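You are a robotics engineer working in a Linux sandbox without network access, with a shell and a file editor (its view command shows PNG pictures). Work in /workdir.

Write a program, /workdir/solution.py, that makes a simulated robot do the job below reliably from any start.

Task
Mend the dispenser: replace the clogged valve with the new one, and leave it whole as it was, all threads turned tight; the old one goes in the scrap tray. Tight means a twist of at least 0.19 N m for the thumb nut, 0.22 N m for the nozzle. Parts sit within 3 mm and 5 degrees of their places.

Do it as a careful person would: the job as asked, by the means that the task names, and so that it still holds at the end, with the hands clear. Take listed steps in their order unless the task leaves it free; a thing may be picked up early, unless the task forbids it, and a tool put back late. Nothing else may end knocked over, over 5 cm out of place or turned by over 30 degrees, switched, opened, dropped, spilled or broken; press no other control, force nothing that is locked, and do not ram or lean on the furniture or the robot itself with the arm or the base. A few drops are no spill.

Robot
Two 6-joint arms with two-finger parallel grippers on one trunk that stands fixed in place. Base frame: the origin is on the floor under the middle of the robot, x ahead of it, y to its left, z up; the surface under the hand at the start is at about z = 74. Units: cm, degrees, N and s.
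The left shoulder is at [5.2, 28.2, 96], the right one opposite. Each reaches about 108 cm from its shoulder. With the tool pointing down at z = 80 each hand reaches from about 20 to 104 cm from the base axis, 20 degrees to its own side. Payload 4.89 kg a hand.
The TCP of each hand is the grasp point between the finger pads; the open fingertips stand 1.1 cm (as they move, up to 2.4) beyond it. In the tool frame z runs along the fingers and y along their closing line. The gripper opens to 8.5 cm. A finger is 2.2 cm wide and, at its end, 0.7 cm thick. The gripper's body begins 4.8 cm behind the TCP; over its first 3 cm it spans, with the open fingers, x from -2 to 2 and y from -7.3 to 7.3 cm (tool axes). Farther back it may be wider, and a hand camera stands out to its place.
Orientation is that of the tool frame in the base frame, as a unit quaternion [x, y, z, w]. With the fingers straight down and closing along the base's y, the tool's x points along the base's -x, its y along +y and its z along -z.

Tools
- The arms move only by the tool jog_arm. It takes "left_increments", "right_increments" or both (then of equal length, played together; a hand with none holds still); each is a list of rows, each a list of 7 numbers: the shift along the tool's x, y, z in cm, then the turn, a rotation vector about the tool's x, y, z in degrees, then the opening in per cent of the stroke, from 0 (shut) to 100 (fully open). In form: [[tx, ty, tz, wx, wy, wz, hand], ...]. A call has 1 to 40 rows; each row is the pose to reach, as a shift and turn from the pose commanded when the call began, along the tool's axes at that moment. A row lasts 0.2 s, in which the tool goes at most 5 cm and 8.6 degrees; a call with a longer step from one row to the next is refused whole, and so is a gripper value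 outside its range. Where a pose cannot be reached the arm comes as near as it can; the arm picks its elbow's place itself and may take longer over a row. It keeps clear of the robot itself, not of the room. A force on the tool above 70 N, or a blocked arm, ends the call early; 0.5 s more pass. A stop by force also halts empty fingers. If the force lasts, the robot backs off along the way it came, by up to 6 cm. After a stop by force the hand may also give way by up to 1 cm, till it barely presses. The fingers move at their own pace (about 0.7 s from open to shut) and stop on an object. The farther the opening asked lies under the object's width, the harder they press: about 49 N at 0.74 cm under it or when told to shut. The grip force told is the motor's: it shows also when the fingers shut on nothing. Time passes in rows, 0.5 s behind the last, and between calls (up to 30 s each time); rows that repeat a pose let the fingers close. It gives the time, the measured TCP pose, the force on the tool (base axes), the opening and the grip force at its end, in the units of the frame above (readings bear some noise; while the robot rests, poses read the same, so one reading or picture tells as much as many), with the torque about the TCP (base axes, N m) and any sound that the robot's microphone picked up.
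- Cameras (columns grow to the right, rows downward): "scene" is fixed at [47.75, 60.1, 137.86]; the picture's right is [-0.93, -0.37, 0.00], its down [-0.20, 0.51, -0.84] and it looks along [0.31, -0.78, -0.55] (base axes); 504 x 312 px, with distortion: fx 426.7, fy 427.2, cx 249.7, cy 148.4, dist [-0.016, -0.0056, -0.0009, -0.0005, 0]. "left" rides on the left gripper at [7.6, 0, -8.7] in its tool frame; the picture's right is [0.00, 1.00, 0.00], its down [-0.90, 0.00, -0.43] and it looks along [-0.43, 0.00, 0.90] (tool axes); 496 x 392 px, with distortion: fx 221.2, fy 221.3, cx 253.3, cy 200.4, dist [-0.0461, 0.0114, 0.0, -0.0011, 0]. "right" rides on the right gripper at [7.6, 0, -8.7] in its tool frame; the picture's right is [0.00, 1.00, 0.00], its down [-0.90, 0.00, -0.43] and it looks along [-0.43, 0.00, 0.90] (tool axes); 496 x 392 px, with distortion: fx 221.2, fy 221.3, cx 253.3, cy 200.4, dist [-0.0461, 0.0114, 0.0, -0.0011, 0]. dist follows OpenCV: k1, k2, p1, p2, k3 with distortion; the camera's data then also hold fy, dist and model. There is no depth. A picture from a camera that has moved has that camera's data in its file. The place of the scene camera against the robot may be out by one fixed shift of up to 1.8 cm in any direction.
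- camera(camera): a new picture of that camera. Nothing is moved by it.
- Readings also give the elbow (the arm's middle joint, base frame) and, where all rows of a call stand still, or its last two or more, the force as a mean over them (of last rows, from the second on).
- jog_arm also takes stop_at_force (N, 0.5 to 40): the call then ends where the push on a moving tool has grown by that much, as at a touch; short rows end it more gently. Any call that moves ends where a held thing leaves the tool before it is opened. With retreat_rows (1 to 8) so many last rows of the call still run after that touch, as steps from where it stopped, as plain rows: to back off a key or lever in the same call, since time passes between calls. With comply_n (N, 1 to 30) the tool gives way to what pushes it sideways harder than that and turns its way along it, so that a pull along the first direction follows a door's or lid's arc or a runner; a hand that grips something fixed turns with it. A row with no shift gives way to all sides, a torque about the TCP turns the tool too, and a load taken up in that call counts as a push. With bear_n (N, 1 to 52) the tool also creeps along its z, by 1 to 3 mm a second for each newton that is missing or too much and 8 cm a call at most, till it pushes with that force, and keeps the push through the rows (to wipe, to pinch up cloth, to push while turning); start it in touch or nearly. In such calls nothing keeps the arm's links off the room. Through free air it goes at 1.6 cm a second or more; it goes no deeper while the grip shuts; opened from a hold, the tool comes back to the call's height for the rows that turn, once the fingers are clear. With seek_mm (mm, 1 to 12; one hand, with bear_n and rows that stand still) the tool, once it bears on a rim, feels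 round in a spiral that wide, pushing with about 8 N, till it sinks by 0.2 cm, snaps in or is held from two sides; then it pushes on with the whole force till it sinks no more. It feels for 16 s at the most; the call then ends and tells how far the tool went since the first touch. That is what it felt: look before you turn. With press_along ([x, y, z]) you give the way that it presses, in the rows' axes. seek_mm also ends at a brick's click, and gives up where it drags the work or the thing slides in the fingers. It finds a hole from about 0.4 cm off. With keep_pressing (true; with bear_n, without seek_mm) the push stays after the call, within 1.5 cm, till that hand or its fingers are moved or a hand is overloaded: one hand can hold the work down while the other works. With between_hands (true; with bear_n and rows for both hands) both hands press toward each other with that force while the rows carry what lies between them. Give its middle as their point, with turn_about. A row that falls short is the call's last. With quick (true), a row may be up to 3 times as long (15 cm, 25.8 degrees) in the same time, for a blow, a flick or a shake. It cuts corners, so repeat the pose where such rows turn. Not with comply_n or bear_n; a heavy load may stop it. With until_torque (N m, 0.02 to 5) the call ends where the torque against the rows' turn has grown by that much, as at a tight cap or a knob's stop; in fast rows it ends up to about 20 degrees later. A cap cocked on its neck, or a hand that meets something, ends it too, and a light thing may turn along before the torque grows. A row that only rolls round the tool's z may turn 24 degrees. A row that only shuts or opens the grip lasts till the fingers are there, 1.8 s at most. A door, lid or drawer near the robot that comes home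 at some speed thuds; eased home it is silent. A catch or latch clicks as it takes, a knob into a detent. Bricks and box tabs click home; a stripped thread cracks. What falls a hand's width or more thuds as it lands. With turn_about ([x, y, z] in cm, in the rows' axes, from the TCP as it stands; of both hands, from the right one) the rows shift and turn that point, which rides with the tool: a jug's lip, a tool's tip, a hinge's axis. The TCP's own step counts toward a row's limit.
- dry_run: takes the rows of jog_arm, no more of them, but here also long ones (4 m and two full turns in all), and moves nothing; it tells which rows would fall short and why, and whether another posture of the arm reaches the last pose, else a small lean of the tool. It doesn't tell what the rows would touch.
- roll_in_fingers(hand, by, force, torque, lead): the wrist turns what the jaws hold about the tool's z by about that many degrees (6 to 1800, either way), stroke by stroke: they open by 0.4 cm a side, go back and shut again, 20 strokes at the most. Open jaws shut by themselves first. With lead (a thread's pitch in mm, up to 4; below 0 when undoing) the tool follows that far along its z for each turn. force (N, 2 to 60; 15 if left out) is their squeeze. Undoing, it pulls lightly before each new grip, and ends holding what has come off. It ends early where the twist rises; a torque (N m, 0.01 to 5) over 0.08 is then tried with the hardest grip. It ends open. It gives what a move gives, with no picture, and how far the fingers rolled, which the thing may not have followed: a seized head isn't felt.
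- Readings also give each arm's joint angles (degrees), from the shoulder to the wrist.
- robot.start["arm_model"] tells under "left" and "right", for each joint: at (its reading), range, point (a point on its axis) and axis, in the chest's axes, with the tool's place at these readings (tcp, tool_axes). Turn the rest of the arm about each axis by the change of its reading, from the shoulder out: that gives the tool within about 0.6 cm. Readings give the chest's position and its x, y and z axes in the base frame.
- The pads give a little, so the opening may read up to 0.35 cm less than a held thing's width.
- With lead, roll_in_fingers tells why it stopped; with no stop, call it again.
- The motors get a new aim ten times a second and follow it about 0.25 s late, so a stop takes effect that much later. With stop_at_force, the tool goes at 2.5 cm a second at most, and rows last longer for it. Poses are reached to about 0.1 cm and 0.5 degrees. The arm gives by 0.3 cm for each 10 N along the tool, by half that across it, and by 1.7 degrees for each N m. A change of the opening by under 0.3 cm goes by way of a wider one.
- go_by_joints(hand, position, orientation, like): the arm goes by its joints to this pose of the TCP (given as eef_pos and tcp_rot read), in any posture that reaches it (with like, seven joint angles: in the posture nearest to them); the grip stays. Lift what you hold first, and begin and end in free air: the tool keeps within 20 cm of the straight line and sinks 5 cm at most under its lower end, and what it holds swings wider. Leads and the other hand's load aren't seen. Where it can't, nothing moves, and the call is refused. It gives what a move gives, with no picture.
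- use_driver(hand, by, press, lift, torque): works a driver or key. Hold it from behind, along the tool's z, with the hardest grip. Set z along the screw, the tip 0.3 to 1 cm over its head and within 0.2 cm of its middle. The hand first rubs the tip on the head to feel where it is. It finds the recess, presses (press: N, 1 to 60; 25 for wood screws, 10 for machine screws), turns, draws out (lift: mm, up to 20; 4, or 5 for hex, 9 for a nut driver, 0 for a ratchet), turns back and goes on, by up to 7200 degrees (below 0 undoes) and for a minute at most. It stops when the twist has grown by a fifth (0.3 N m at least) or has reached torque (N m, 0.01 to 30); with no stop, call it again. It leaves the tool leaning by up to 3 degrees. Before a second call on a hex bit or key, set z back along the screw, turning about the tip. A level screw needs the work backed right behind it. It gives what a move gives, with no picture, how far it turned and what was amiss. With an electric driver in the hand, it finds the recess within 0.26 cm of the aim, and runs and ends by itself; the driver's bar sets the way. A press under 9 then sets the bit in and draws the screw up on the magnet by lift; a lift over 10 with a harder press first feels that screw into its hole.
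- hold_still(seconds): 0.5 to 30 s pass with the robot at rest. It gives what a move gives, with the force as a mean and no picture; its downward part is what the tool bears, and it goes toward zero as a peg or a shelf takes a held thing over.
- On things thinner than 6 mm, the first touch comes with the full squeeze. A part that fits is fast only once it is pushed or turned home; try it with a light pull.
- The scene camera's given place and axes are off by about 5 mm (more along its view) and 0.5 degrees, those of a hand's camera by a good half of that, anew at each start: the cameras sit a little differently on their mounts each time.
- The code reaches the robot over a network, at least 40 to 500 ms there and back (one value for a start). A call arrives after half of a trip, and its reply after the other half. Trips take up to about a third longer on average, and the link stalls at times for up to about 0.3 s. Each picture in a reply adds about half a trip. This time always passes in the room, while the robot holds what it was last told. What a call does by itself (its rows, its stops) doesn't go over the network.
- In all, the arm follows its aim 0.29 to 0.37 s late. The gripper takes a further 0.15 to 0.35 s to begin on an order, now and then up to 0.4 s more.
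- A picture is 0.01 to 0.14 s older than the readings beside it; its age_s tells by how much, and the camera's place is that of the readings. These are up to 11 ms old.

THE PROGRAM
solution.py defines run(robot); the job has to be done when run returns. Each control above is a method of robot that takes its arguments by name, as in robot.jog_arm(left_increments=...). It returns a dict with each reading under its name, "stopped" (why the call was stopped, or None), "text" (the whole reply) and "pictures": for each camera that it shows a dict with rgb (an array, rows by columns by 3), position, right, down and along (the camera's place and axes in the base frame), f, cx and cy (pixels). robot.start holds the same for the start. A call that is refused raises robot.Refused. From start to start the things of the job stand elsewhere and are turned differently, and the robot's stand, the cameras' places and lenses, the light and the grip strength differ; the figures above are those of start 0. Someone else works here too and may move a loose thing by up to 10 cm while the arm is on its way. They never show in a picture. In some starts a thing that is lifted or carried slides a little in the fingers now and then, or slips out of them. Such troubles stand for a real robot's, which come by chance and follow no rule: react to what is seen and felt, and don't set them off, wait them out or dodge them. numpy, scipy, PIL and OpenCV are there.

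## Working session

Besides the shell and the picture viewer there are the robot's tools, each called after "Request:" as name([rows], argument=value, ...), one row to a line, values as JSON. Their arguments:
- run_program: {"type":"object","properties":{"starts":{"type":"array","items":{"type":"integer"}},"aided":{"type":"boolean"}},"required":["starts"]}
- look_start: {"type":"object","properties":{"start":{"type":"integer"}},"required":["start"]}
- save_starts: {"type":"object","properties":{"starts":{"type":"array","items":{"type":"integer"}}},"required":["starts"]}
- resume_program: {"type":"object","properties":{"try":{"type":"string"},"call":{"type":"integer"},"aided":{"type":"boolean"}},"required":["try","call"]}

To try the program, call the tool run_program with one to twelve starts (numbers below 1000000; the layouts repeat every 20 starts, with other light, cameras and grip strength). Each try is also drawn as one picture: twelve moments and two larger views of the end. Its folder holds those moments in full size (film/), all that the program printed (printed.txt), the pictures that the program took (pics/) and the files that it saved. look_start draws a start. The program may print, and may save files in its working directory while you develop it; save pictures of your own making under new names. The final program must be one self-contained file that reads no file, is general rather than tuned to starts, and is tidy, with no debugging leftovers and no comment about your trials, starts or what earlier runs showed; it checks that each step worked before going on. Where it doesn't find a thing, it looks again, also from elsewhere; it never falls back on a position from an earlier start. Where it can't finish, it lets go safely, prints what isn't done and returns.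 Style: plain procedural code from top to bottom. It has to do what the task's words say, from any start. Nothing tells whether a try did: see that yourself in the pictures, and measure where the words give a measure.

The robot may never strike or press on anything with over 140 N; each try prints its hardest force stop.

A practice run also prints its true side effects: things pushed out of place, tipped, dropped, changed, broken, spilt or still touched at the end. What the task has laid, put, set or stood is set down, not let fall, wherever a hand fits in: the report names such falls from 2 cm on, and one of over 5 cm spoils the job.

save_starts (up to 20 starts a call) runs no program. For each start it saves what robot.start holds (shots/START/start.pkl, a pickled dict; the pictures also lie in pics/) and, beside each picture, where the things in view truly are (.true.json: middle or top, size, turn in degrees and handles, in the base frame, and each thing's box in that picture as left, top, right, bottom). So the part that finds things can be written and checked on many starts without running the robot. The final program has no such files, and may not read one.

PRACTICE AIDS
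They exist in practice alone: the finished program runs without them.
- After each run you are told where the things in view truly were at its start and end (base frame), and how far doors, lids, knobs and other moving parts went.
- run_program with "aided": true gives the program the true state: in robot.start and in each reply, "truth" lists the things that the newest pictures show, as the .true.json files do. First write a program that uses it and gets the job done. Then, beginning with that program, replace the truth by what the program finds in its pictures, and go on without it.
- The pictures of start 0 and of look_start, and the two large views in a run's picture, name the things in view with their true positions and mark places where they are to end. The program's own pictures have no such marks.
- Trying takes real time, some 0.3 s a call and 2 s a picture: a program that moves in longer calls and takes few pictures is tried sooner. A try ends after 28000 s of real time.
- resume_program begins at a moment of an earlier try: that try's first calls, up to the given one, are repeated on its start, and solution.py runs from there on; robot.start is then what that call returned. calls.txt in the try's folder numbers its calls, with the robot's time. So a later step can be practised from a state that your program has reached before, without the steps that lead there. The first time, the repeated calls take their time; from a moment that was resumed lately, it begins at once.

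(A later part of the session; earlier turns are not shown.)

View /tmp/end029.png

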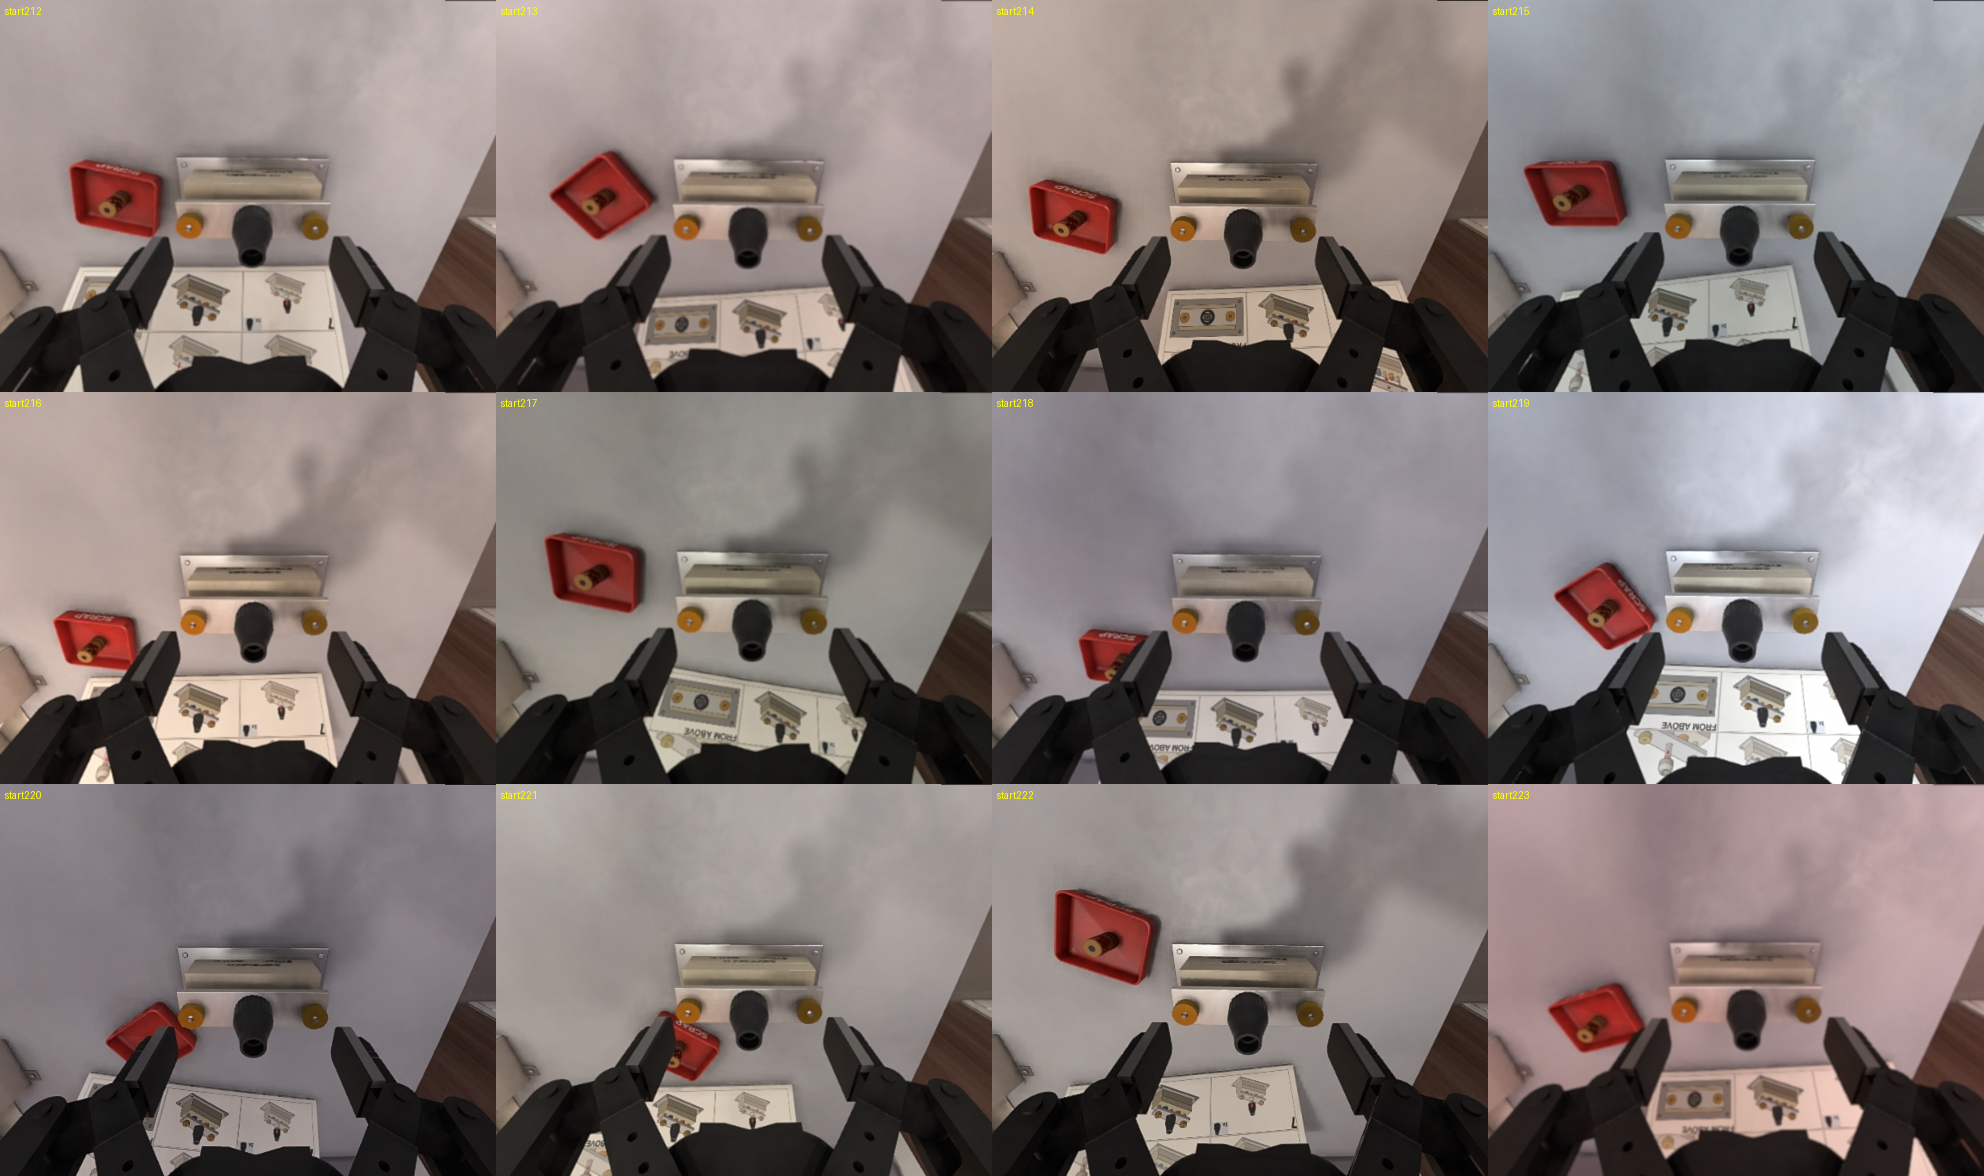

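View /tmp/m215.png

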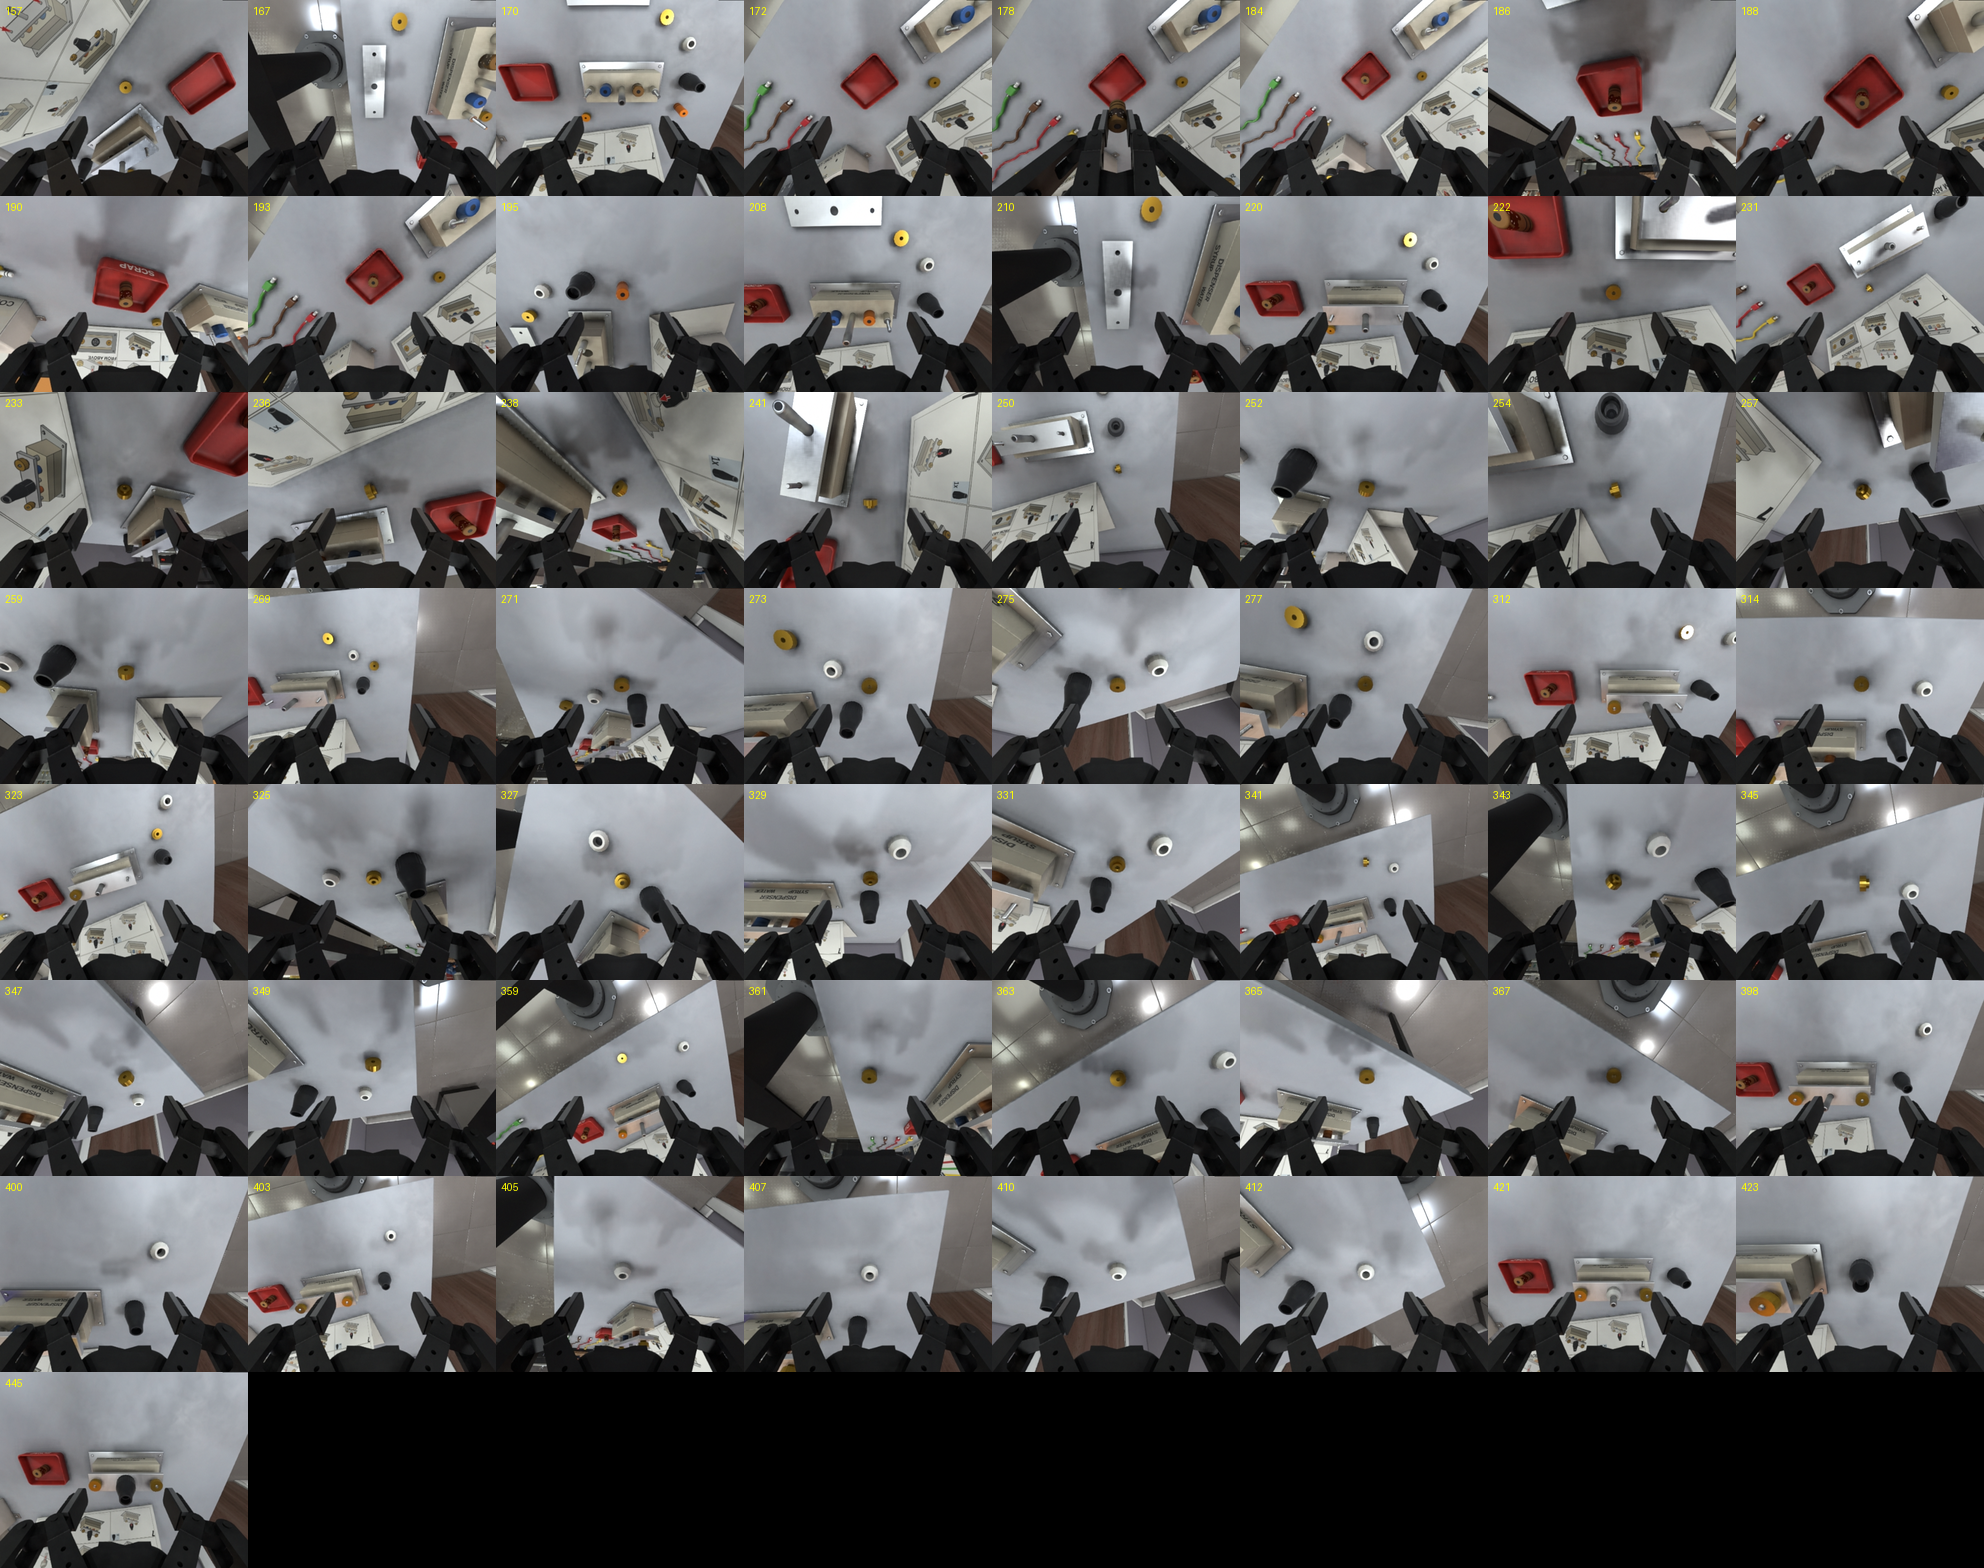

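```bash
cd /workdir && python3 - <<'E'
import glob
for d in sorted(glob.glob('runs/026_*')+glob.glob('runs/029_*')):
    rows=[l.split() for l in open(d+'/calls.txt') if l[0].isdigit()]
    cams=[int(r[0]) for r in rows if r[3]=='camera']
    gaps=[b-a-1 for a,b in zip([0]+cams,cams)]
    print(d[-3:], len(cams), ' '.join(map(str,gaps)))
E
```

```text
200 38 2 1 4 1 1 1 1 1 1 1 1 1 1 19 8 31 31 8 1 1 5 4 1 1 1 1 1 11 1 8 1 31 1 31 1 11 1 20
201 48 2 1 4 1 1 1 1 1 1 1 1 1 1 19 8 31 30 1 1 1 1 10 8 1 1 5 4 1 1 1 1 1 8 1 7 1 1 1 1 8 1 28 1 31 1 8 1 20
202 38 2 1 4 1 1 1 1 1 1 1 1 1 1 19 8 31 31 8 1 1 5 4 1 1 1 1 1 8 1 8 1 31 1 28 1 8 1 20
203 58 2 1 4 1 1 1 1 1 1 1 1 1 1 19 8 34 31 8 1 1 5 4 1 1 1 1 1 8 1 11 1 7 1 1 1 1 8 1 1 1 1 8 1 1 1 1 7 1 1 1 1 31 1 31 1 8 1 20
204 38 2 1 4 1 1 1 1 1 1 1 1 2 1 19 8 31 31 8 1 1 5 4 1 1 1 1 1 8 1 8 1 28 1 28 1 8 1 27
205 41 2 1 4 1 1 1 1 1 1 1 1 1 1 1 2 1 19 8 31 31 8 1 1 5 4 1 1 1 1 1 8 1 11 1 28 1 28 1 11 1 20
206 38 2 1 4 1 1 1 1 1 1 1 1 1 1 19 8 31 31 8 1 1 5 4 1 1 1 1 1 8 1 8 1 28 1 28 1 8 1 20
207 38 2 1 4 1 1 1 1 1 1 1 1 1 1 19 8 31 31 8 1 1 5 4 1 1 1 1 1 8 1 8 1 31 1 31 1 8 1 20
208 38 2 1 4 1 1 1 1 1 1 1 1 1 1 19 8 31 31 8 1 1 5 4 1 1 1 1 1 8 1 8 1 28 1 28 1 8 1 23
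209 38 2 1 4 1 1 1 1 1 1 1 2 2 1 19 8 31 31 8 1 1 5 4 1 1 1 1 1 8 1 8 1 31 1 28 1 8 1 20
210 46 2 1 4 1 1 1 1 1 1 1 1 1 1 19 8 30 1 1 1 31 8 1 1 5 4 1 1 1 1 1 8 1 8 1 6 1 1 1 1 7 1 1 1 1 1 1
211 38 2 1 4 1 1 1 1 1 1 1 1 1 1 19 8 31 31 8 1 1 5 4 1 1 1 1 1 8 1 8 1 28 1 28 1 8 1 23
212 43 2 1 4 1 1 1 1 1 1 1 1 1 1 19 8 30 1 1 1 1 10 31 8 1 1 5 4 1 1 1 1 1 11 1 8 1 28 1 31 1 8 1 26
213 43 2 1 4 1 1 1 1 1 1 1 1 1 1 19 8 31 31 8 1 1 5 4 1 1 1 1 1 8 1 8 1 31 1 31 1 6 1 2 1 1 8 1 20
214 38 2 1 4 1 1 1 1 1 1 1 1 1 1 19 8 31 31 8 1 1 5 4 1 1 1 1 1 8 1 8 1 28 1 28 1 8 1 20
215 73 2 1 4 1 1 1 1 1 1 1 1 1 1 19 8 31 31 8 1 1 5 4 1 1 1 1 1 11 1 8 1 7 1 2 1 1 8 1 1 1 1 8 1 1 1 1 31 1 7 1 1 1 1 8 1 1 1 1 8 1 1 1 1 28 1 2 1 1 1 1 8 1 20
216 38 2 1 4 1 1 1 1 1 1 1 1 1 1 19 8 31 31 8 1 1 5 4 1 1 1 1 1 8 1 8 1 28 1 31 1 8 1 20
217 38 2 1 4 1 1 1 1 1 1 1 1 2 1 19 8 31 31 8 1 1 5 4 1 1 1 1 1 8 1 8 1 28 1 31 1 8 1 20
218 41 2 1 4 1 1 1 1 1 1 1 1 1 1 1 1 1 19 8 31 31 8 1 1 5 4 1 1 1 1 1 8 1 8 1 28 1 28 1 8 1 23
219 38 2 1 4 1 1 1 1 1 1 1 1 2 1 19 8 31 31 8 1 1 5 4 1 1 1 1 1 8 1 11 1 28 1 28 1 8 1 23
220 43 2 1 4 1 1 1 1 1 1 1 1 1 1 19 8 31 31 8 1 1 5 4 1 1 1 1 1 8 1 4 1 1 1 1 8 1 31 1 28 1 8 1 20
221 41 2 1 4 1 1 1 1 1 1 1 1 1 1 19 8 31 31 1 1 1 8 1 1 5 4 1 1 1 1 1 8 1 8 1 28 1 28 1 8 1 20
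222 38 2 1 4 1 1 1 1 1 1 1 1 1 1 19 8 31 31 8 1 1 5 4 1 1 1 1 1 8 1 8 1 28 1 31 1 8 1 20
223 43 2 1 4 1 1 1 1 1 1 1 1 1 1 19 8 31 31 8 1 1 5 4 1 1 1 1 1 2 1 2 1 1 8 1 8 1 31 1 28 1 11 1 23
```

```bash
cd /workdir && python3 - <<'E'
from PIL import Image, ImageDraw
import glob
sel=[('026_start201',16,8),('026_start201',31,8),('026_start203',29,8),('026_start203',41,8),('026_start210',14,8),('029_start212',14,8),('029_start213',33,8),('029_start220',28,8),('029_start221',15,8),('029_start223',25,8)]
W=Image.new('RGB',(248*8,196*len(sel)))
for r,(d,a,n) in enumerate(sel):
    fs=sorted(glob.glob('runs/%s/pics/*_left.png'%d))[1:][a:a+n]
    for i,f in enumerate(fs):
        im=Image.open(f).convert('RGB').resize((248,196),Image.LANCZOS); ImageDraw.Draw(im).text((5,5),d[-3:]+' '+f[-12:-9],fill=(255,255,0))
        W.paste(im,(248*i,196*r))
W.save('/tmp/rec.png')
E
```

```text
(no output)
```

View /tmp/rec.png

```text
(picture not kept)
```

```bash
cd /workdir && cmp solution.py runs/029_start223/solution.py && cmp solution.py runs/026_start200/solution.py && echo identical; grep -n -i -E "open\(|truth|pickle|debug|trial|aided" solution.py; tail -5 solution.py
```

```text
identical
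        print(f'Stopped, since {trouble}. Not done: {"; ".join(text for _, text in steps)}.')
    try:
        withdraw()
    except (Mishap, robot.Refused) as trouble:
        print(f'The hand could not be lifted clear: {trouble}.')
```

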